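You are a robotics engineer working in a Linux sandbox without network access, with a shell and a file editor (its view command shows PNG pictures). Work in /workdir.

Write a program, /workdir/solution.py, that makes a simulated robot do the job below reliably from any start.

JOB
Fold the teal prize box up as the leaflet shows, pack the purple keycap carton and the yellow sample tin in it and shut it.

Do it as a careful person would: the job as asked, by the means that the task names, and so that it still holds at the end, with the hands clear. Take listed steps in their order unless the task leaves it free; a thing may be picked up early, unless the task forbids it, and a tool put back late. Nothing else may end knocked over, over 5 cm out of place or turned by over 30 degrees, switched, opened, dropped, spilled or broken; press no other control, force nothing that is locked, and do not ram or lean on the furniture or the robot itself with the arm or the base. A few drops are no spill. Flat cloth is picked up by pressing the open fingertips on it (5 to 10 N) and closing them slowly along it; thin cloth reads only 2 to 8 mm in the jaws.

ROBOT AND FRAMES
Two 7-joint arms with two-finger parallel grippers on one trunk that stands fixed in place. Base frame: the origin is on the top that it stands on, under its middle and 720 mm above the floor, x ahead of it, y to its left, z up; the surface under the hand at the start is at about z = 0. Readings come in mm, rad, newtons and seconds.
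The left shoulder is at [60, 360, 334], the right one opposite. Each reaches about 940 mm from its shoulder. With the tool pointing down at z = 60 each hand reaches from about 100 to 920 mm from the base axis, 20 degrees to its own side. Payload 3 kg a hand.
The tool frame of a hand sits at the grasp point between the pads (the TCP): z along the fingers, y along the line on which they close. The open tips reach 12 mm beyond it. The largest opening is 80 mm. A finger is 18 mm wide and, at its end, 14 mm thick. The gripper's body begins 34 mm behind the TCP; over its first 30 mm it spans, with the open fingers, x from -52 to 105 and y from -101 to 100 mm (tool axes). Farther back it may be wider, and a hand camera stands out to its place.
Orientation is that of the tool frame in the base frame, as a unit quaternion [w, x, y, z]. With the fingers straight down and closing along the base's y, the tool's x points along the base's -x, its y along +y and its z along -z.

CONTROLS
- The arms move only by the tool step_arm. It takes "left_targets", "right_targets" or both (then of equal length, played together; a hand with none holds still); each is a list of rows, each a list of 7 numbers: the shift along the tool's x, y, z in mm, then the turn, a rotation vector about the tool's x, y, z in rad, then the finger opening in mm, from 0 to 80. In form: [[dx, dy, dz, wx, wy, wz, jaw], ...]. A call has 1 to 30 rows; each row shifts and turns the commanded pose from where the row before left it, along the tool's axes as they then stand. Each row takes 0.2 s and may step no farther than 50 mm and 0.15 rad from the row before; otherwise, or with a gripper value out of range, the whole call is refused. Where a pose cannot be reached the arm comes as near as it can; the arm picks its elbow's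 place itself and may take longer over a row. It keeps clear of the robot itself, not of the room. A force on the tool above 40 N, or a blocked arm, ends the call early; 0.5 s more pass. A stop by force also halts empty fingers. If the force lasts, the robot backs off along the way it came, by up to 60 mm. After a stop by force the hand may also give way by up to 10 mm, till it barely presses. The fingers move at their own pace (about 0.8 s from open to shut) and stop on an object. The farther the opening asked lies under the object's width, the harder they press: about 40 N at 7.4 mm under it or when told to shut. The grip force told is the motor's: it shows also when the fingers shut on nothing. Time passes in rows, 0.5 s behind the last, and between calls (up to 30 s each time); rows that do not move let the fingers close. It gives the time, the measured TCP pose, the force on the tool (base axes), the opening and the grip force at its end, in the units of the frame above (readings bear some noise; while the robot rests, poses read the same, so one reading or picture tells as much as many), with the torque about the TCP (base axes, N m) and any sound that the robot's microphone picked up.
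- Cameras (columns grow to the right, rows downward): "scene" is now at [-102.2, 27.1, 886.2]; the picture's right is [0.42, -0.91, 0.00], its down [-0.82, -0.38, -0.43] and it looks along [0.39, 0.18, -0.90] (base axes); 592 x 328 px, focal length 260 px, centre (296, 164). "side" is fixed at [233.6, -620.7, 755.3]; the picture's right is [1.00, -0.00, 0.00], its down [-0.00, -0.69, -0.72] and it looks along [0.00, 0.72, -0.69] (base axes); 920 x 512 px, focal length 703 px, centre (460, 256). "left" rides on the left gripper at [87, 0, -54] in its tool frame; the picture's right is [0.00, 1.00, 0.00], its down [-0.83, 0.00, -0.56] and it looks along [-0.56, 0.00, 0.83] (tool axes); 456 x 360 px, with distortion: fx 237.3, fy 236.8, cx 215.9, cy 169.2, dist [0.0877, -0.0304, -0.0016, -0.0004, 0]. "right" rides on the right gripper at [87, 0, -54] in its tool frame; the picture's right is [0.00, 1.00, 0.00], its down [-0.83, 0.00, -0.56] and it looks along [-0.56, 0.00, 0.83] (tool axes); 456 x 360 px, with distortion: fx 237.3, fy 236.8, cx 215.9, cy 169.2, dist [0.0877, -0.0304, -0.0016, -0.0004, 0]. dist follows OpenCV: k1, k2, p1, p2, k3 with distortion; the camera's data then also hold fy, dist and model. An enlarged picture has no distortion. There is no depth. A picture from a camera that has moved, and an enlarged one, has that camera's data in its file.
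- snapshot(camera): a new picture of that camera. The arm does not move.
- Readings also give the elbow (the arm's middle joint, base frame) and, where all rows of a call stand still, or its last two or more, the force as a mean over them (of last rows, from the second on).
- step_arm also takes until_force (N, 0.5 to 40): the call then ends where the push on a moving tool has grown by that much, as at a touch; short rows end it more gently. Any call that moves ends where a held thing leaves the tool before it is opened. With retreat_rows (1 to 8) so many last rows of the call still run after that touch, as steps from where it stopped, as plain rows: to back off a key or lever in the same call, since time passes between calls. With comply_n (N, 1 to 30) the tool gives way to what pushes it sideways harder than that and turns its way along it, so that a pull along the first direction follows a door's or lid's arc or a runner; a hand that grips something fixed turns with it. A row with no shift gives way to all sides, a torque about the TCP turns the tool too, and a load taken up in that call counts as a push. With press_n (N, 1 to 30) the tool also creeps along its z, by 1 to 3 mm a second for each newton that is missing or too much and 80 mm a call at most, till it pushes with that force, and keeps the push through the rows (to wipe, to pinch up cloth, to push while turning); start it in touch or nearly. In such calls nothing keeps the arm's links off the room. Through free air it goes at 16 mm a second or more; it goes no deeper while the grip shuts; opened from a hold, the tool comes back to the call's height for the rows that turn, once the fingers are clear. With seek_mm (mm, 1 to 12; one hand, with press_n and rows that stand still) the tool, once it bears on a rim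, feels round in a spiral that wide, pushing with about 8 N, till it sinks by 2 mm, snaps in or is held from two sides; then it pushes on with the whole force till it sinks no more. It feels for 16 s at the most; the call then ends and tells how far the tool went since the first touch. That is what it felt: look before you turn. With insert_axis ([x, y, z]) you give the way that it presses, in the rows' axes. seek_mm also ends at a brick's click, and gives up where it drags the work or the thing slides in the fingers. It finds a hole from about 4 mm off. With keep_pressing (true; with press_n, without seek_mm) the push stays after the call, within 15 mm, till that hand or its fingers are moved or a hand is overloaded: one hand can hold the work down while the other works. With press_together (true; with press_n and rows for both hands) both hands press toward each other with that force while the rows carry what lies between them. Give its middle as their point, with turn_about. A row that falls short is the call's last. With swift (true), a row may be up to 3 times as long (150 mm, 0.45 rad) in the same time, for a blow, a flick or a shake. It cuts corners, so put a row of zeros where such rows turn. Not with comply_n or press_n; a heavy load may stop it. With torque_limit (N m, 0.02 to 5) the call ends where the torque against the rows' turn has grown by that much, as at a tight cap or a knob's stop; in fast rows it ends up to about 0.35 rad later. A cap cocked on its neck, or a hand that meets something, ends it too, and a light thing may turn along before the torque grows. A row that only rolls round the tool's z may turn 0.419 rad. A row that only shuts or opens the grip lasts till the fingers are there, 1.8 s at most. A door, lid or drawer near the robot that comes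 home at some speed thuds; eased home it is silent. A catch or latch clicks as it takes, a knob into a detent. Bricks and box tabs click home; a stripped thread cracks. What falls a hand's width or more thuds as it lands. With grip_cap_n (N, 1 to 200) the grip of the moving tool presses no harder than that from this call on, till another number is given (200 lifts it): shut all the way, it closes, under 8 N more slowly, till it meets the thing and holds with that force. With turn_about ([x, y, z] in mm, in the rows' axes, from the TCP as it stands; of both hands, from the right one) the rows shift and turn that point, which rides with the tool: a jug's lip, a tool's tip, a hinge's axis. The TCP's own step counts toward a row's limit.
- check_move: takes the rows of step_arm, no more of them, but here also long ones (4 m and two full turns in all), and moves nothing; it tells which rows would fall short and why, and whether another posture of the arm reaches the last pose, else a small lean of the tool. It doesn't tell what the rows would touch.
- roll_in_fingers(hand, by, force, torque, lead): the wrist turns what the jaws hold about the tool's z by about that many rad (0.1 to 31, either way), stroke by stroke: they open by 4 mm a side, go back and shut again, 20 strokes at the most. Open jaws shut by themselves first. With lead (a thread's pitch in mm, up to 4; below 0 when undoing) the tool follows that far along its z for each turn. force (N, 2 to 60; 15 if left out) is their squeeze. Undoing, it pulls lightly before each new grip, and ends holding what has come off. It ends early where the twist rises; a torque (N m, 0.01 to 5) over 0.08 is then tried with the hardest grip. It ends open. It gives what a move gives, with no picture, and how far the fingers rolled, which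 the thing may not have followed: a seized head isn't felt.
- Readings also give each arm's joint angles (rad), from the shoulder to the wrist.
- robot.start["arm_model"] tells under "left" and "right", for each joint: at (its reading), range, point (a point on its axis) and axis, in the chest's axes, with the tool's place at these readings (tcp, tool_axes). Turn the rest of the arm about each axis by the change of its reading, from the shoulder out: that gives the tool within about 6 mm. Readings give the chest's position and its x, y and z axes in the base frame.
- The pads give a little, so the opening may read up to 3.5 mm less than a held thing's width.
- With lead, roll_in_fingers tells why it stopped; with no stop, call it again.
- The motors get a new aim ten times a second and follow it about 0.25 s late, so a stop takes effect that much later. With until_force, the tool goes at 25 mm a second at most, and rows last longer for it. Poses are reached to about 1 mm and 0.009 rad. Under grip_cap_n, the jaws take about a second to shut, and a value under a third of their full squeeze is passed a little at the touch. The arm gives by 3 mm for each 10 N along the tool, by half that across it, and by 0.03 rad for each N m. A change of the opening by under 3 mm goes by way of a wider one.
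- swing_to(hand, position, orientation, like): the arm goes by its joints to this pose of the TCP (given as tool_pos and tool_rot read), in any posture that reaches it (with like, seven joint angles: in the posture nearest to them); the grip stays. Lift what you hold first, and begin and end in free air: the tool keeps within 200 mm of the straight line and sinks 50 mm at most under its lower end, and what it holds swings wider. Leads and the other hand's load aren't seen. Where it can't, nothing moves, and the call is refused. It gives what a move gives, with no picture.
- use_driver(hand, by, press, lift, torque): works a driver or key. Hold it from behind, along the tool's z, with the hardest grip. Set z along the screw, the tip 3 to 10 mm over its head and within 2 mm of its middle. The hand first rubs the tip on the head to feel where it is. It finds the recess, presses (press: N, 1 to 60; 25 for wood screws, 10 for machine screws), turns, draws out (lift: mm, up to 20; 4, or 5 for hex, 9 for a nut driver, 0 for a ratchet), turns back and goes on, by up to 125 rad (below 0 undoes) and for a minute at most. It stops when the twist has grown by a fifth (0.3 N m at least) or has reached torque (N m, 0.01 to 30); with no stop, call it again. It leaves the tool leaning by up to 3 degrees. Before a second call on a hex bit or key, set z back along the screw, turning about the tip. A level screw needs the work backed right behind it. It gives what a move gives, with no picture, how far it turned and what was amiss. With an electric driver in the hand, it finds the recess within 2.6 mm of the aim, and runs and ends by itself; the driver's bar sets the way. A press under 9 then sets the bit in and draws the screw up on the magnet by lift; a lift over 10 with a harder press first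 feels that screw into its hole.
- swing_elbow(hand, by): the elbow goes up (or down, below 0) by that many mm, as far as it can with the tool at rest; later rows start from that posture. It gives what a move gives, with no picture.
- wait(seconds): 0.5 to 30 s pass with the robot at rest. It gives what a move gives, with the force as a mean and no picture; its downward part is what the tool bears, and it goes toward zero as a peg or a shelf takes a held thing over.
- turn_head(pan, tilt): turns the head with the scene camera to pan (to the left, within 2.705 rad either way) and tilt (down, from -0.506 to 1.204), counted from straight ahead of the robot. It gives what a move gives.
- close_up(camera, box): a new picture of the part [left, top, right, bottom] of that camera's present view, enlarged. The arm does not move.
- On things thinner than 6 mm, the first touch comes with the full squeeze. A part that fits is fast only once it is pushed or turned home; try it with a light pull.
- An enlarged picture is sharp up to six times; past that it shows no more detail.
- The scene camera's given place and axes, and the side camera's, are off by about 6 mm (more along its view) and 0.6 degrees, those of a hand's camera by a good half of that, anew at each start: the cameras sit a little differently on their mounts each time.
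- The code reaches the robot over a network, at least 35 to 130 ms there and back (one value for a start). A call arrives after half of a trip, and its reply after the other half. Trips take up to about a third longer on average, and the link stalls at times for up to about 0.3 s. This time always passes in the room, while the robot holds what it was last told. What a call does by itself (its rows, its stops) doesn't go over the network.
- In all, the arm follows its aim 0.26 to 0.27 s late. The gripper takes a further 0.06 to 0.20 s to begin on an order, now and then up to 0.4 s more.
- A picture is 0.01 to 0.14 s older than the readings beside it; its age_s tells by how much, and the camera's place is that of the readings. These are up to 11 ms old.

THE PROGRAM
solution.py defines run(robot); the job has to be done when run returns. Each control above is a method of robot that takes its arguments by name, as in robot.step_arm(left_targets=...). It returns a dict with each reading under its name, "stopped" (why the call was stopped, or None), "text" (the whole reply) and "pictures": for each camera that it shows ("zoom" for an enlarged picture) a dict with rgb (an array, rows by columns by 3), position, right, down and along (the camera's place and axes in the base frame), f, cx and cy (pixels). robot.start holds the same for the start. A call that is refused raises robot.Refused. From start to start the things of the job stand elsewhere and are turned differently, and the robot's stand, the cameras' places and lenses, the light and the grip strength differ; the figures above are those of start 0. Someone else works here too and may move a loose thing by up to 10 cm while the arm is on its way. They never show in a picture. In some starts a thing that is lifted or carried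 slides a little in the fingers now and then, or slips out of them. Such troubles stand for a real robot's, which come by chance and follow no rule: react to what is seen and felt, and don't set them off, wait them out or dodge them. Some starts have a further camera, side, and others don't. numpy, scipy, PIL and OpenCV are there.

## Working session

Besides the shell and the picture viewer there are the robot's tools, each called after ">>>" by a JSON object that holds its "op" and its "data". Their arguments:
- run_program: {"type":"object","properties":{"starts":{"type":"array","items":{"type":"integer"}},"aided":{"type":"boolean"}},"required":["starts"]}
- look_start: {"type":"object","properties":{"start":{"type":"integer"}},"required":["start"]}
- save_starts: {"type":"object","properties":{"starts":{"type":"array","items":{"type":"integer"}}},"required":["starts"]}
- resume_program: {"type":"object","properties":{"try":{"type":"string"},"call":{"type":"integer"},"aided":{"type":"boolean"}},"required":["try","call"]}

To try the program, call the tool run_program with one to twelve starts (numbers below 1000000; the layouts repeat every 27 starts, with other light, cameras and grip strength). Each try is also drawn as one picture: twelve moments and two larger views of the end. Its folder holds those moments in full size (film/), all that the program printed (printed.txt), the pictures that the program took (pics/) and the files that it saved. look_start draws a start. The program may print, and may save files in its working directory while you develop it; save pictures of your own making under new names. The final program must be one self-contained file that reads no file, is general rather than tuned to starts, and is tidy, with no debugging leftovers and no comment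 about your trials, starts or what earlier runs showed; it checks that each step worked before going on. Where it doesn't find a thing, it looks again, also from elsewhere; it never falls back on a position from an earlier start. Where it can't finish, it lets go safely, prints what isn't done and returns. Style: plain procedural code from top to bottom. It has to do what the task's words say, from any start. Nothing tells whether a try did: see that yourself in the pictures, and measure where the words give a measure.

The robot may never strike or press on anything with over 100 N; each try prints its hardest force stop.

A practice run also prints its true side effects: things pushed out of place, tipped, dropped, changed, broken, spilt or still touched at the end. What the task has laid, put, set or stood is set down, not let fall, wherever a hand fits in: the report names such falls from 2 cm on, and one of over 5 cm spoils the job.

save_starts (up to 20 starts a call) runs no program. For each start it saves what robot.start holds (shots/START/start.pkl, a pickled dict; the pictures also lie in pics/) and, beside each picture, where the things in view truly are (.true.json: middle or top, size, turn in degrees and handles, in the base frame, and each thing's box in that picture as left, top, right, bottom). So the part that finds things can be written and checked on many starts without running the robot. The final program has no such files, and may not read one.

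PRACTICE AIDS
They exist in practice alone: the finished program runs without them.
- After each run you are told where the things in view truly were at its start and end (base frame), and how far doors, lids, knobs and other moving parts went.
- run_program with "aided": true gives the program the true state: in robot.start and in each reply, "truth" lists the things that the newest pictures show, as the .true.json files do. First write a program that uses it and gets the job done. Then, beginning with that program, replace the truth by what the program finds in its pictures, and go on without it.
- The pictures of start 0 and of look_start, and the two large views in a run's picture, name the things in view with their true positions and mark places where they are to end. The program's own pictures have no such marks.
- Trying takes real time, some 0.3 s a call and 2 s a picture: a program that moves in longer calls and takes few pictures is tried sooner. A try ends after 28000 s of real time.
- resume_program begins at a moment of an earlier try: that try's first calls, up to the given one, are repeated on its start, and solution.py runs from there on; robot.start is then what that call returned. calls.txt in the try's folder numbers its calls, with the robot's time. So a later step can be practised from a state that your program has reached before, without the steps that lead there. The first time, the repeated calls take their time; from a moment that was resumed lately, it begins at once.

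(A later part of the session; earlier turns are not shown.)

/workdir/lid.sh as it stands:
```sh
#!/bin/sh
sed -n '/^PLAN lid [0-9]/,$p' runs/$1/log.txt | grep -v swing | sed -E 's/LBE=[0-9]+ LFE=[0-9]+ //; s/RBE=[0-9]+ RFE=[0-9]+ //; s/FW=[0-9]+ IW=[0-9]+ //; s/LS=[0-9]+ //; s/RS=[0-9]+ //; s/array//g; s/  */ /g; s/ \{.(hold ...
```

```bash
cd /workdir; for r in runs/08[1-4]_*; do echo "$r: $(sed -n '/^PLAN inner wall/,/^PLAN back/p' $r/log.txt | grep -B1 -E '> (pinched FW=[89]|pressed|done FW=[89])' | grep -oE 'j [0-9.]+|IW=[0-9]+|WT=[0-9]+|click' | tr '\n' ' ')"; done | cut -c1-220; for s in 36 42 48 43 30 51; do echo == $s; grep -B7 -A2 "^PRINT" runs/084_start$s/log.txt | grep -v "^LOOK" | sed -E 's/array//g; s/  */ /g' | cut -c1-200 | head -24; done
```

```text
runs/081_start27: j 8.7 IW=122 WT=57 j 9.2 IW=105 WT=75 j 26.9 IW=91 WT=88 
runs/081_start28: j 8.8 IW=109 WT=71 j 9.6 click click IW=91 WT=89 j 26.4 IW=89 WT=90 
runs/081_start33: j 8.9 IW=108 WT=72 j 9.3 click click IW=93 WT=88 j 26.6 IW=90 WT=90 
runs/081_start39: j 19.1 IW=87 WT=79 j 9.5 click click IW=92 WT=89 j 26.9 IW=89 WT=90 j 2.9 IW=89 WT=90 
runs/081_start62: j 20.1 IW=85 WT=81 j 13.3 IW=104 WT=70 j 25.7 IW=86 WT=71 j 9.1 IW=109 WT=71 j 10.1 click click IW=92 WT=89 j 2.8 IW=90 WT=89 
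runs/081_start64: j 20.7 IW=80 WT=85 j 17.9 IW=93 WT=75 j 9.1 IW=109 WT=71 j 10.8 click click IW=91 WT=88 j 25.9 IW=90 WT=89 
runs/082_start29: j 9.2 IW=108 WT=72 j 9.5 click click IW=91 WT=89 j 26.3 IW=89 WT=90 j 2.6 IW=89 WT=90 
runs/082_start32: j 19.3 IW=84 WT=82 j 15.9 IW=97 WT=74 j 9.4 IW=110 WT=71 j 10.2 click click IW=90 WT=90 j 26.3 IW=89 WT=90 j 2.9 IW=90 WT=90 
runs/082_start39: j 20.7 IW=81 WT=84 j 16.3 IW=97 WT=73 j 26.2 IW=90 WT=90 
runs/082_start43: j 13.5 IW=103 WT=70 j 10.2 IW=109 WT=70 j 26.6 IW=89 WT=69 j 9.1 IW=110 WT=70 j 10.6 click click IW=90 WT=89 j 25.5 IW=90 WT=90 
runs/082_start50: j 15.4 IW=98 WT=73 j 10.1 click click IW=90 WT=90 j 26.4 IW=89 WT=90 j 2.7 IW=89 WT=90 
runs/082_start52: j 9.3 IW=110 WT=70 j 9.9 click click IW=90 WT=90 j 25.6 IW=89 WT=90 j 2.9 IW=89 WT=90 
runs/083_start41: j 8.6 IW=109 WT=71 j 10.0 click click IW=91 WT=89 j 26.0 IW=89 WT=90 
runs/083_start43: j 9.0 IW=110 WT=70 j 10.1 click click IW=90 WT=90 j 26.6 IW=89 WT=90 j 9.3 IW=91 WT=90 
runs/084_start30: j 17.8 IW=92 WT=76 j 9.3 click click IW=95 WT=86 j 26.3 IW=89 WT=90 
runs/084_start36: j 9.0 IW=110 WT=70 j 9.2 click click IW=93 WT=88 j 26.6 IW=90 WT=89 
runs/084_start41: j 9.0 IW=109 WT=71 j 9.8 click click IW=90 WT=90 j 26.6 IW=89 WT=90 
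runs/084_start42: j 9.0 IW=109 WT=72 j 9.4 click click IW=91 WT=90 j 26.7 IW=89 WT=90 j 2.8 IW=89 WT=90 
runs/084_start43: j 21.0 IW=80 WT=84 j 18.1 IW=92 WT=76 j 9.0 IW=110 WT=70 j 10.1 click click IW=90 WT=90 j 25.8 IW=90 WT=90 j 9.7 IW=91 WT=90 
runs/084_start44: j 9.3 IW=109 WT=71 j 9.6 click click IW=90 WT=90 j 26.4 IW=89 WT=90 
runs/084_start45: j 9.1 IW=109 WT=71 j 9.6 click click IW=90 WT=90 j 25.7 IW=89 WT=90 
runs/084_start48: j 14.9 IW=98 WT=72 j 10.2 click click IW=91 WT=88 j 26.0 IW=90 WT=90 
runs/084_start51: j 8.9 IW=109 WT=71 j 9.3 click click IW=92 WT=89 j 26.3 IW=90 WT=89 j 2.6 IW=90 WT=89 
runs/084_start53: j 22.0 IW=77 WT=87 j 19.0 IW=88 WT=80 j 2.7 IW=84 WT=92 j 7.5 IW=90 WT=94 j 7.2 IW=90 WT=94 j 8.1 IW=89 WT=95 j 6.9 IW=90 WT=94 j 6.2 IW=91 WT=94 j 6.7 IW=90 WT=94 j 6.4 IW=90 WT=94 j 7.0 IW=90 WT=94 j 
== 36
 t1286 r [-323.9 271.3 19.2] e [0. 0. 0.] F [-0.5 0.3 1.2] j 69.9 STOP row 30 (right hand): the force on the tool changed by as mu 
 t1287 r [-323.6 271.1 24.4] e [-0.2 -0.3 -0.8] F [-0.3 0.6 1.3] j 69.9 
 t1289 r [-323.5 271.1 24.5] e [-0. -0.4 -0.7] F [-0.7 -0.1 -0.5] j 47.1 
 > gripped BW=23 FW=90 IW=92 LBE=84 LFE=90 LLW=96 LS=90 L=-1 LF=59 RBE=84 RFE=90 RLW=95 RS=89 WT=87 @[[359, -158, 2], -10, 0] 
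 t1290 r [-322.9 272.3 87. ] e [ 0.6 0.9 -0.2] F [-0.4 0.3 0.2] j 47.1 
 t1292 l swing dq 0.03 e [-0. 0. -0.2] 
 t1294 r swing dq 0.01 e [ 0. -0.2 -1.2] stopped (right hand): the held thing left the tool; the commanded pose is now the measured one
PRINT yellow sample tin: the right arm did not get to its place
 t1295 l swing dq 0.03 e [-0. 0. -0.2] 
 t1297 r swing dq 0.01 e [-0.5 -2.1 0.3] 
--
 t1461 r [ -0.6 -78. 112.6] e [-0.6 2.1 -2.3] F [-0.3 0.1 0.3] j 55.5 
 t1464 r swing dq 0.04 e [-0.1 -0.4 -0.2] 
 t1466 r swing dq 0.03 e [-0.5 -0. 0.1] 
 t1468 l swing dq 0.03 e [1. 0.9 0.1] 
 t1471 l swing dq 0.00 e [ 0.1 -0.5 0.5] 
 proof 33089
PRINT The box is folded, packed and shut.
== 42
 t708 r [ 0.1 -125.1 18.2] e [0. 0. 0.] F [-0.3 0.2 0.3] j 9.8 STOP row 5 (right hand): the force on the tool changed by as muc 
 t710 r [ -0.2 -125. 17.5] e [-0.2 -0.6 0. ] F [-2.4 5. 25.8] j 9.8 
 t711 l [90.9 62.8 66.8] e [1.4 0. 0.9] F [ 0.9 0.6 -0.7] j 43.5 
 t712 l [88. 47.5 47.6] e [-1.5 -0.5 0.6] F [ 0.4 -0. -0.6] j 43.5 
 t714 l [88.6 47.4 47.3] e [-0.9 -0.6 0.3] F [ 2.4 -0.5 1.3] j 2.5 
 > pinched LBE=84 LFE=84 LS=78 RBE=85 RFE=85 RS=90 WT=1 @[[280, -281, 2], 30, 0] 
 t717 l [87.7 20.3 89.7] e [0. 0. 0.] F [ 0.8 -0.2 0.3] j 0.2 STOP row 11 (left hand): the held thing left the tool; the comma 
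PRINT front wall: the left hand was stopped, fell short or lost its hold
 t718 l [ 87.6 20.8 118.5] e [-0.1 0.5 -1.2] F [-0.3 -0.7 -1.1] j 0.2 
 t720 r [ 1.9 -125.9 17.7] e [ 2. -0.7 0.2] F [ 1.8 0.3 23. ] j 42.1 
--
 > lid 63 BW=90 FW=90 IW=90 LBE=90 LFE=90 LLW=93 LS=89 L=58 LF=55 RBE=90 RFE=90 RLW=95 RS=90 WT=89 @[[538, 316, 2], 0, 0] 
 t1521 l [ 0. 66.5 61.3] e [ 0. -0. 1.1] F [ 0.3 -0.2 3.2] j 56.7 
 > lid 75 BW=90 FW=90 IW=90 LBE=90 LFE=90 LLW=93 LS=89 L=71 LF=55 RBE=90 RFE=90 RLW=95 RS=90 WT=89 @[[538, 316, 2], 0, 0] 
 t1522 l [-0.3 66. 52.7] e [-0.3 -0.5 1.8] F [-0.1 -0.1 5.9] j 56.6 
 > lid 88 BW=90 FW=90 IW=90 LBE=90 LFE=90 LLW=93 LS=89 L=84 LF=50 RBE=90 RFE=90 RLW=95 RS=90 WT=89 @[[538, 316, 2], 0, 0] 
 t1525 l [ 0.3 67.4 73.7] e [0.3 0.9 1. ] F [1.2 0.4 0.9] j 56.3 
 > lid 60 BW=85 FW=90 IW=90 LBE=89 LFE=90 LLW=93 LS=89 L=59 LF=50 RBE=89 RFE=90 RLW=95 RS=90 WT=89 @[[539, 311, 2], 0, 0] 
PRINT lid: sabotage
 t1526 l [ -1.2 67.7 238.5] e [-1.5 0.3 -1.9] F [ 0.4 0.2 -0.8] j 56.3 
 t1528 r [ -0.5 -134.8 241.4] e [0. 0.8 1. ] F [ 0.6 -0.8 -0.7] j 55.4 
--
 t1659 r [ -2.1 -79. 114.6] e [-2.1 1.1 -0.3] F [0.1 0.8 0.2] j 55.0 
 t1664 l swing dq 0.03 e [ 0.4 -0.2 -0.3] 
== 48
 t114 r [-151.1 0.5 12.6] e [-2.9 0.5 -1. ] F [-10.6 -0.9 3.7] j 0.0 
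 t117 r [-138.6 1.2 45.3] e [-5.9 1.2 -1.2] F [-18.1 4.6 8.5] j 0.0 
 > lifted LS=38 @[[254, 321, 2], 102, 0] 
 t119 r [-157.7 0.9 33. ] e [ 2.1 0.9 -0.7] F [-0.1 -0.8 0.4] j 0.0 
 > rest LS=13 @[[254, 321, 2], 102, 0] 
 t120 r [-152.2 -0.2 20.8] e [ 2.1 -0.2 -0.2] F [-1.9 -0.5 0.5] j 0.0 
 t124 r [-126.8 -0.2 52.4] e [0. 0. 0.] F [-2.6 0.8 -1.7] j 0.0 STOP row 14 (right hand): the force on the tool passed its limit 
PRINT left side: the right hand was stopped, fell short or lost its hold
 t125 r [-127.9 -1.2 107.4] e [-1. -1. 2.4] F [ 0. -0.3 -0.3] j 0.0 
 t126 l [ 69.3 -40.6 103.5] e [-1.3 0.8 -1.5] F [ 0.5 0.9 -0.1] j 0.0 
--
 > rocked BW=18 FW=90 IW=90 LBE=84 LFE=90 LS=90 L=-0 LF=58 RBE=84 RFE=90 RLW=1 RS=90 WT=90 @[[181, 162, 23], -50, 16] 
 t1063 r [ -0.4 153.3 18.1] e [0. 0. 0.] F [-0.2 0.4 0.6] j 76.4 STOP row 7 (right hand): the force on the tool changed by as muc 
 t1065 r [ -0.4 153.3 17.6] e [-0.4 -0.5 0. ] F [ 5.7 -7. 25.2] j 76.4 
 t1066 l [ 0.9 330.5 35.1] e [ 0.9 -0.1 -0.1] F [ 0.4 -0. 1. ] j 0.1 
 t1068 l [ 0.8 330.7 14.5] e [ 0.8 0.1 -0.7] F [-0.3 0.4 -0.6] j 0.1 
 t1069 l [ -0.6 329.2 12.5] e [-0.6 -0.4 -0.9] F [ 0.1 -0.5 -0.3] j 0.1 
 t1074 l [ -0.5 313.3 14.4] e [-0.5 -0.3 0.1] F [-0.1 -0. 0.2] j 0.1 
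PRINT lid flap: the left hand felt nothing where it should have
 t1075 l [ -3. 314.6 130.9] e [-2.5 1.3 -2.4] F [-0.2 0.2 0.7] j 0.1 
 t1076 r [ 0.8 151.4 123. ] e [ 1.4 -1.9 -10.3] F [ 0.6 0.7 -0.4] j 76.4 
--
 t1600 r [ 20.2 -81.6 116.3] e [-1.8 -1.5 1.4] F [ 0.9 -0.1 0. ] j 55.8 
 t1603 l swing dq 0.02 e [ 0.1 -0.6 0. ] 
== 43
 t1225 r swing dq 0.02 e [ 0.5 -0.4 -0.3] 
 t1227 r swing dq 0.08 e [-0.1 -0.4 0.3] 
 REFUSED swing right [-1.08, -0.59, 1.68, 2.74, -0.0, 0.89, -0.89] [-1.119, -0.298, -0.028, 2.199, -0.009, 1.253, -0.497] it found no way there; nothing moved
 REFUSED swing right [-1.08, -0.59, 1.68, 2.74, -0.0, 0.89, -0.89] [-1.119, -0.298, -0.028, 2.199, -0.009, 1.253, -0.497] it found no way there; nothing moved
 t1228 l swing dq 0.03 e [ 0.1 -0.5 -0.2] 
 REFUSED swing right [-1.08, -0.59, 1.68, 2.74, -0.0, 0.89, -0.89] [-1.119, -0.298, -0.028, 2.199, -0.009, 1.253, -0.497] it found no way there; nothing moved
 REFUSED swing right [-1.08, -0.59, 1.68, 2.74, -0.0, 0.89, -0.89] [-1.119, -0.298, -0.028, 2.199, -0.009, 1.253, -0.497] it found no way there; nothing moved
PRINT yellow sample tin: the arms have no free way
 t1229 l swing dq 0.03 e [ 0.1 -0.5 -0.2] 
 t1233 r swing dq 0.04 e [0.8 0.2 0.2] 
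--
 t1416 r [-22. -46.6 143.9] e [ 0. 2.6 -1.2] F [-0.4 0.7 0.7] j 55.6 
 t1416 r [-23. -78.6 115.7] e [-1. 1.5 0.8] F [ 0.1 0.2 -0.8] j 55.6 
 t1419 r swing dq 0.01 e [-0.2 -0.3 0.3] 
 t1422 r swing dq 0.01 e [-0.2 -0.4 -0.2] 
 t1425 l swing dq 0.03 e [-0.3 -0.1 0.3] 
 proof 81524
PRINT The box is folded, packed and shut.
== 30
PLAN yellow sample tin 22 t 1016.9 [281.5 81.8 -50.1] {'worker': ('left', ([0., 0., 0.]), ([0., 1., 0.]), ([ 0., 0., -1.]))}
 t1019 r swing dq 0.03 e [0.2 0.1 0.1] 
 t1022 l swing dq 0.01 e [ 0.2 0.5 -0. ] 
 t1024 l swing dq 0.01 e [-0.6 0.1 0. ] 
 t1025 l [216.1 38.6 87.5] e [-0.8 0.1 0.3] F [-0.4 -0.5 0.8] j 70.3 
PRIZE 44 yellow sample tin score 0.55 err [ -0.7 1.9 179.5]
PRINT yellow sample tin: the yellow sample tin has been moved
 t1027 l [218.6 41. 142.3] e [ 2.5 2.4 -1.9] F [-0.2 -1.2 -0.3] j 70.3 
 t1028 r swing dq 0.03 e [-0. 0.1 0.1] 
--
 > lid 63 BW=90 FW=90 IW=89 LBE=90 LFE=90 LLW=95 LS=89 L=60 LF=62 RBE=90 RFE=90 RLW=95 RS=89 WT=90 @[[361, 198, 2], -10, 0] 
 t1141 l [-0.9 65.4 60.7] e [-0.9 -1.1 0.5] F [-0.2 0.4 2.4] j 56.2 
 > lid 75 BW=90 FW=90 IW=89 LBE=90 LFE=90 LLW=95 LS=89 L=74 LF=62 RBE=90 RFE=90 RLW=95 RS=89 WT=90 @[[361, 198, 2], -10, 0] 
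 t1142 l [-0.4 65.3 52.7] e [-0.4 -1.2 1.8] F [-0.7 -0.9 6.8] j 57.0 
 > lid 88 BW=89 FW=90 IW=89 LBE=90 LFE=90 LLW=95 LS=89 L=85 LF=47 RBE=90 RFE=90 RLW=95 RS=89 WT=90 @[[361, 198, 2], -10, 0] 
 t1145 l [-1.1 66.4 72.7] e [-1.1 -0.1 -0. ] F [-0.8 1.6 0.7] j 56.0 
 > lid 60 BW=86 FW=90 IW=89 LBE=89 LFE=90 LLW=95 LS=89 L=63 LF=50 RBE=89 RFE=90 RLW=95 RS=89 WT=90 @[[360, 194, 2], -10, 0] 
PRINT lid: sabotage
 t1147 l [ -2. 63.8 239.9] e [-0.9 -2.6 -0.5] F [0. 0. 0.7] j 56.0 
 t1148 r [ 1.7 -134.1 241.1] e [1.7 2.2 0.7] F [0.4 0.8 0. ] j 56.1 
--
 t1269 r [ -0.8 -50.5 147. ] e [-0.8 -1.3 2. ] F [-0.5 0.5 -0.4] j 56.0 
 t1270 r [ 1.1 -79.8 113.8] e [ 1.1 0.3 -1.1] F [-0.3 0.2 0.6] j 56.0 
 t1273 l swing dq 0.03 e [-0.4 0.5 0.1] 
== 51
 t1287 r [-238.8 287. 41.2] e [ 0.3 -0. -0.3] F [ 0.4 -0.1 0.3] j 69.7 
 t1293 r [-239.7 288. 20.6] e [0. 0. 0.] F [-0.7 -0.6 0. ] j 69.7 STOP row 27 (right hand): the force on the tool changed by as mu 
 t1294 r [-239.6 287.6 27. ] e [-0.6 0.5 0.4] F [ 0.2 -0.8 0.2] j 69.7 
 t1296 r [-239.6 287.7 27. ] e [-0.5 0.6 0.4] F [ 0.4 -0.2 -1. ] j 48.0 
 > gripped BW=22 FW=90 IW=91 LBE=84 LFE=90 LLW=95 LS=90 L=-1 LF=59 RBE=85 RFE=90 RLW=95 RS=90 WT=89 @[[239, -160, 2], -30, 0] 
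 t1298 r [-240.3 286.5 89.1] e [0. 0. 0.] F [ 0.1 -0.8 0. ] j 0.0 STOP row 5 (right hand): the held thing left the tool; the comma 
 t1299 r [-239.2 286.6 89.1] e [-0.1 -0.5 0.6] F [-0. -0.7 -0.5] j 0.0 
PRINT purple keycap carton: the purple keycap carton slipped out of the fingers
 t1300 r [-238.6 287.6 148.5] e [ 0.6 1. -1.6] F [ 0.2 0.3 -0.1] j 0.0 
 t1301 l [-460.5 820.3 406.7] e [0.1 0. 0. ] F [ 0.3 -0.7 -1.1] j 43.6 
--
 t1564 l swing dq 0.03 e [-0.6 0.2 -0.1] 
 t1566 l swing dq 0.03 e [-0.7 0.3 -0.1] 
 t1568 r swing dq 0.06 e [ 0. -0.3 -0.1] 
 t1570 r swing dq 0.14 e [0.1 0.2 0.1] 
 t1572 r swing dq 0.02 e [-0. 0.1 0.2] 
 proof 52743
PRINT The box is folded, packed and shut.
```

```bash
cd /workdir; for r in 074_start0 077_start64; do grep -B12 "can't take that pose" runs/$r/full.txt | grep -E "^t:|joint angles|can't" | cut -c1-200; done; ./lid.sh 084_start48 150 | tail -22 | head -14; head -c 700 runs/084_start53/calls.txt; grep -n -E " 65[5-9]\.| 66[0-3]\." runs/084_start53/calls.txt | cut -c1-250
```

```text
t: 1244.9
left_joint angles: [0.01, 0.122, -0.26, 2.876, -0.625, 0.501, -0.291]
left hand out of reach, approached as far as the arm can: row 1 (row 1: the arm can't take that pose from this posture; short by 0.0 mm and 0.052 rad)
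t: 1631.2
left_joint angles: [-0.429, 0.138, 0.257, 2.845, -0.915, 0.527, -0.29]
left hand out of reach, approached as far as the arm can: row 1 (row 1: the arm can't take that pose from this posture; short by 0.0 mm and 0.052 rad)
left_joint angles: [1.407, 0.661, -0.084, 2.26, 0.049, -0.314, 0.073]
right_joint angles: [0.311, 0.284, -0.126, 2.838, -0.22, 0.009, 0.07]
right hand out of reach, approached as far as the arm can: row 1 (row 1: the arm can't take that pose from this posture; short by 0.0 mm and 0.0 rad)
 t1576 r [ 19.7 -102.7 123.4] e [-2.3 -2.5 1.2] F [ 0.2 0.1 -0.5] j 55.6 
 > let go BW=87 LLW=94 L=84 LF=92 RLW=93 WT=89 @[[281, 303, 2], -30, 0] 
 t1577 l [ 0.9 66.6 52.6] e [0.9 0.1 1. ] F [1.2 0.8 4. ] j 56.3 
 > lid 87 BW=87 LLW=94 L=88 LF=91 RLW=93 WT=89 @[[281, 303, 2], -30, 0] 
 t1578 l [ 0.6 66.7 49.5] e [0.6 0.2 1.4] F [ 0.4 -1.1 3. ] j 56.3 
 > lid 92 BW=88 LLW=94 L=92 LF=88 RLW=93 WT=89 @[[281, 303, 2], -30, 0] 
 t1579 r [ 20.1 -50.3 104.3] e [-1.9 -1.2 0.4] F [ 0.4 0.1 -0.7] j 55.6 
 t1581 r [ 20.5 -49.2 85.5] e [-1.5 0. 1.6] F [-0.3 -0.4 -0.4] j 55.6 
 > half BW=88 LLW=94 L=92 LF=88 RLW=93 WT=89 @[[281, 304, 2], -29, 0] 
 t1585 r [ 21. -49.1 64.7] e [-1. 0. 6.8] F [-0. -3.8 10.1] j 55.6 
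 > pressed -14.0 BW=88 LLW=94 L=95 LF=85 RLW=93 WT=89 @[[281, 304, 2], -29, 0] 
 t1592 r [ 19.9 -49.1 107.9] e [-2.1 0. -0. ] F [ 0.3 -0.1 -1.1] j 55.8 
 t1594 l [ 0.6 67.5 53.4] e [0.6 1. 0.3] F [0. 0.9 0.1] j 55.8 
 t1595 l [ 0.8 92.1 78.7] e [0.8 0.5 0.6] F [-0.1 -0.2 0. ] j 55.8 
1 1.3 s step_arm
2 2.8 s step_arm
3 5.0 s swing_to
4 7.2 s swing_to
5 10.1 s swing_to
6 11.6 s turn_head
7 11.7 s snapshot
8 14.5 s swing_to
9 14.6 s snapshot
10 17.2 s swing_to
11 17.2 s snapshot
12 20.2 s swing_to
13 20.3 s snapshot
14 21.9 s swing_to
15 24.6 s swing_to
16 27.2 s swing_to
17 30.0 s swing_to
18 30.0 s snapshot
19 32.6 s swing_to
20 32.7 s snapshot
21 35.6 s swing_to
22 35.7 s snapshot
23 36.6 s swing_to
24 39.4 s swing_to
25 42.1 s swing_to
26 54.5 s swing_to
27 57.4 s swing_to
28 60.5 s swing_to
29 61.7 s swing_to
30 63.5 s swing_to
31 65.0 s step_arm
32 66.4 s step_arm
33 66.5 s snapshot
34 66.6 s snapshot
35 67.9 s step_arm
36 69.1 s step_arm
37 71.6 s step_arm
38 73.4 s358:358 655.8 s step_arm
359:359 658.1 s step_arm
360:360 658.9 s step_arm
361:361 659.6 s step_arm
362:362 660.4 s step_arm
363:363 661.2 s step_arm
364:364 662.0 s step_arm
365:365 663.2 s step_arm
```

```bash
cd /workdir; grep -n "def see_box" -A48 src/d3_room.py; grep -n "def check_box" -A22 src/d3_room.py; sed -n 135,251p src/d_plan.py
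```

```text
196:def see_box(outcomes=({},), views=(), in_doubt=False):
197-    """Get the arms out of the way and find the box again, and which of these sets of folding angles it has come to.
198-
199-    The worse the outline fits, the farther the box seems to have moved, and the less of a fold is seen, the more views are taken.
200-    """
201-    park()
202-    views = [close_up(placed(state['pose'], np.vstack([rim_points(state['bends'] | outcome) for outcome in ({}, outcomes[0])]))), *views]
203-    for attempt, enough in enumerate((0.75, 0.75, 0.65, 0.55)):
204-        if attempt:
205-            views = views + (tour(attempt - 2) if attempt > 1 else [picture('scene')])
206-        fit = fit_any_change(views, outcomes, 140 if attempt else 60, 20 + 50 * attempt)
207-        fits = fit['share'] > enough - 0.12 * (pose_distance(fit['pose'], state['pose']) < 8) and fit['length'] > 300
208-        if fits and (attempt > 1 or not in_doubt and is_shown(views, fit)):
209-            take_pose(fit['pose'], 0.65)
210-            state['bends'] = fit['bends']
211-            return views
212-        if attempt == 0 and fit['share'] < 0.5:
213-            views = views[:1]
214-    raise Trouble('the box is not to be found')
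215-
216-
217-def check_box(hands):
218-    """Look at the box once more from the hands above it."""
219-    views = [picture(hand) for hand in hands]
220-    fit = fit_box(views, state['pose'], state['bends'], 10)
221-    trace_look('hover', fit, views)  #D
222-    if fit['length'] > 100 and fit['share'] < 0.45 or pose_distance(fit['pose'], state['pose']) > 20:
223-        raise Trouble('the box is not where it was')
224-    take_pose(fit['pose'], 0.5 if fit['length'] > 600 else 0.25)
225-
226-
227-def see_prize(name, views):
228-    """Find a prize again, in these views or else from farther round."""
229-    for attempt in range(4):
230-        pose = find_prize(views, name, state['table top'])
231-        if pose is not None:
232-            return pose
233-        views = views + (tour(attempt - 1) if attempt else [picture('scene')])
234-    raise Trouble('the %s is not to be found' % name)
217:def check_box(hands):
218-    """Look at the box once more from the hands above it."""
219-    views = [picture(hand) for hand in hands]
220-    fit = fit_box(views, state['pose'], state['bends'], 10)
221-    trace_look('hover', fit, views)  #D
222-    if fit['length'] > 100 and fit['share'] < 0.45 or pose_distance(fit['pose'], state['pose']) > 20:
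223-        raise Trouble('the box is not where it was')
224-    take_pose(fit['pose'], 0.5 if fit['length'] > 600 else 0.25)
225-
226-
227-def see_prize(name, views):
228-    """Find a prize again, in these views or else from farther round."""
229-    for attempt in range(4):
230-        pose = find_prize(views, name, state['table top'])
231-        if pose is not None:
232-            return pose
233-        views = views + (tour(attempt - 1) if attempt else [picture('scene')])
234-    raise Trouble('the %s is not to be found' % name)
                if score[w] > results[n][0]:
                    results[n] = score[w], {'worker': dict(step['worker'][work['choice'][w]], hand=worker, q=work['q'][w])}
            continue
        holding = ways(OTHER[worker], holders, poses[open_poses], 400 if len(poses) == 1 else 16)
        for i, held in holding.items():
            n = open_poses[i]
            work = working[n]
            a = held['balls']
            gaps = np.transpose([np.minimum(ball_gap(a[:, -1:], b).min(-1), ball_gap(a[:, 0], b[0])) for b in work['balls']])
            room = np.minimum(np.minimum(held['room'][:, None], work['room']), gaps)
            score = np.where(room > 7, np.minimum(room, ROOMY) - 0.5 * (held['cost'][:, None] + work['cost']),
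                             HALF_WAY + np.clip(room, -99, 0) / 5)
            h, w = np.unravel_index(score.argmax(), score.shape)
            if score[h, w] > results[n][0]:
                results[n] = score[h, w], None if room[h, w] <= 7 else {
                    'holder': dict(holders[held['choice'][h]], hand=OTHER[worker], q=held['q'][h]),
                    'worker': dict(step['worker'][work['choice'][w]], hand=worker, q=work['q'][w])}
    return results


def joints(hand):
    return reading(hand, 'joint angles')


def find_route(hand, start, goal, other):
    """Postures that take an arm and its load from start to goal, clear of the things, the box and the other arm; or None.

    Routes grow from both ends toward random postures until two of them meet.
    """
    case = hand, start, goal, other  #D
    other = chain(OTHER[hand], other)[2]
    if ball_gap(chain(hand, goal)[2], other) < 2:
        return None
    box = rim_points(state['bends'])
    box = np.vstack([placed(state['pose'], box[box[:, 2] > 70][::2]), -999 * UP])
    random, ends = state['random'], np.array([start, goal])

    def room_of(q):
        room, balls = freedom(hand, q, by_joints=True)
        if hand not in free_hands():
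            p, R = chain(hand, q)[:2]
            prize = p[..., None, :] + state['held']['corners'] @ R.swapaxes(-1, -2)
            room = np.min([room, lookup(state['space'], prize).min(-1) - 10, prize[..., 2].min(-1) - 55,
                           ball_gap(prize, other, THIN), ball_gap(prize, box, THIN, THIN)], 0)
        return np.min([room, ball_gap(balls, other), (balls[..., 2] - RADII).min(-1) - 62, ball_gap(balls, box, RADII, THIN)], 0)

    def advance(a, b):
        q = np.linspace(a, b, int(np.abs(b - a).max() / 0.09) + 6, axis=1)
        wanted = np.minimum((room_of(ends) - 3 + 60 * np.abs(q[..., None, :] - ends).max(-1)).min(-1), 25) - attempt / 3
        count = np.cumprod(room_of(q) > wanted, 1).sum(1)
        return q[np.arange(len(q)), np.maximum(count - 2, 0) + (count == q.shape[1])], count == q.shape[1]

    def apart(a, b):
        return np.linalg.norm((a - b) * [1.5, 1.5, 1, 1, 0.5, 0.5, 0.3], axis=-1)

    trees, targets = ([[start]], [[goal]]), ends.mean(0)[None]
    for attempt in range(36):
        met = np.ones(len(targets), bool)
        for tree in trees:
            tips = np.array([route[-1] for route in tree])
            nearest = apart(targets[:, None], tips).argmin(1)
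            reached, arrived = advance(tips[nearest], targets)
            tree += [tree[i] + [q] for i, q in zip(nearest, reached)]
            met &= arrived
        routes = [np.array(trees[0][i] + trees[1][i][-2::-1]) for i in np.nonzero(met)[0] - len(targets)]
        if routes:
            route = min(routes, key=lambda route: apart(route[1:], route[:-1]).sum())
            kept = [0]
            while kept[-1] < len(route) - 1:
                ahead = route[kept[-1] + 1:]
                kept.append(kept[-1] + 1 + np.nonzero(advance(np.tile(route[kept[-1]], (len(ahead), 1)), ahead)[1])[0].max(initial=0))
            return route[kept]
        p, R = chain(hand, ends)[:2]
        lifted = follow(hand, np.tile(ends, (6, 1, 1)), p + random.uniform([-30, -30, 0], [30, 30, 150], (6, 2, 3)), R)
        mixed = random.dirichlet([1, 1, 0.2 + attempt / 10], 24) @ np.vstack([lifted[0], HOME])
        grown = np.array([tree[i][-1] for tree in trees for i in random.integers(len(tree), size=8)])
        targets = np.vstack([*lifted, *state['passed'][hand][-6:], mixed + random.normal(0, 0.1 * min(attempt, 6), (24, 7)),
                             grown + random.normal(0, 0.15, (16, 7))])
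        targets = np.clip(targets, LOW + 0.1, HIGH - 0.1)
    trace_route(case)  #D
    return None


def travel(goals):
    """Take the arms by their joints to these postures, one after the other; if need be, one first makes way for the other."""
    for attempt in range(4):
        now = {hand: joints(hand) for hand in HANDS}
        moves = [(hand, q) for hand, q in goals.items() if np.abs(q - now[hand]).max() > 0.02][::(-1) ** attempt]
        orders = [moves, moves[::-1]][:len(moves) or 1] + [
            [(hand, HOME), (OTHER[hand], goals.get(OTHER[hand], now[OTHER[hand]])), (hand, goals.get(hand, now[hand]))]
            for hand in HANDS]
        for order in orders:
            postures, routes = dict(now), []
            for hand, q in order:
                route = find_route(hand, postures[hand], q, postures[OTHER[hand]])
                if route is None:
                    break
                postures[hand] = q
                routes.append((hand, route))
            else:
                break
        else:
            break
        if all(swing(hand, q) for hand, route in routes for q0, q1 in zip(route, route[1:]) if np.abs(q1 - q0).max() > 0.02
               for q in np.linspace(q0, q1, int(np.abs(q1 - q0).max() / 1.4) + 2)[1:]):
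            return
    raise Trouble('the arms have no free way')


def park():
    """Take both arms out of the way, at a second go if something stops them."""
    goals = {hand: HOME for hand in sorted(HANDS, key=lambda hand: np.abs(joints(hand) - HOME)[:2].sum())}
    try:
        travel(goals)
    except Trouble:
        back_off()
        travel(goals)
```

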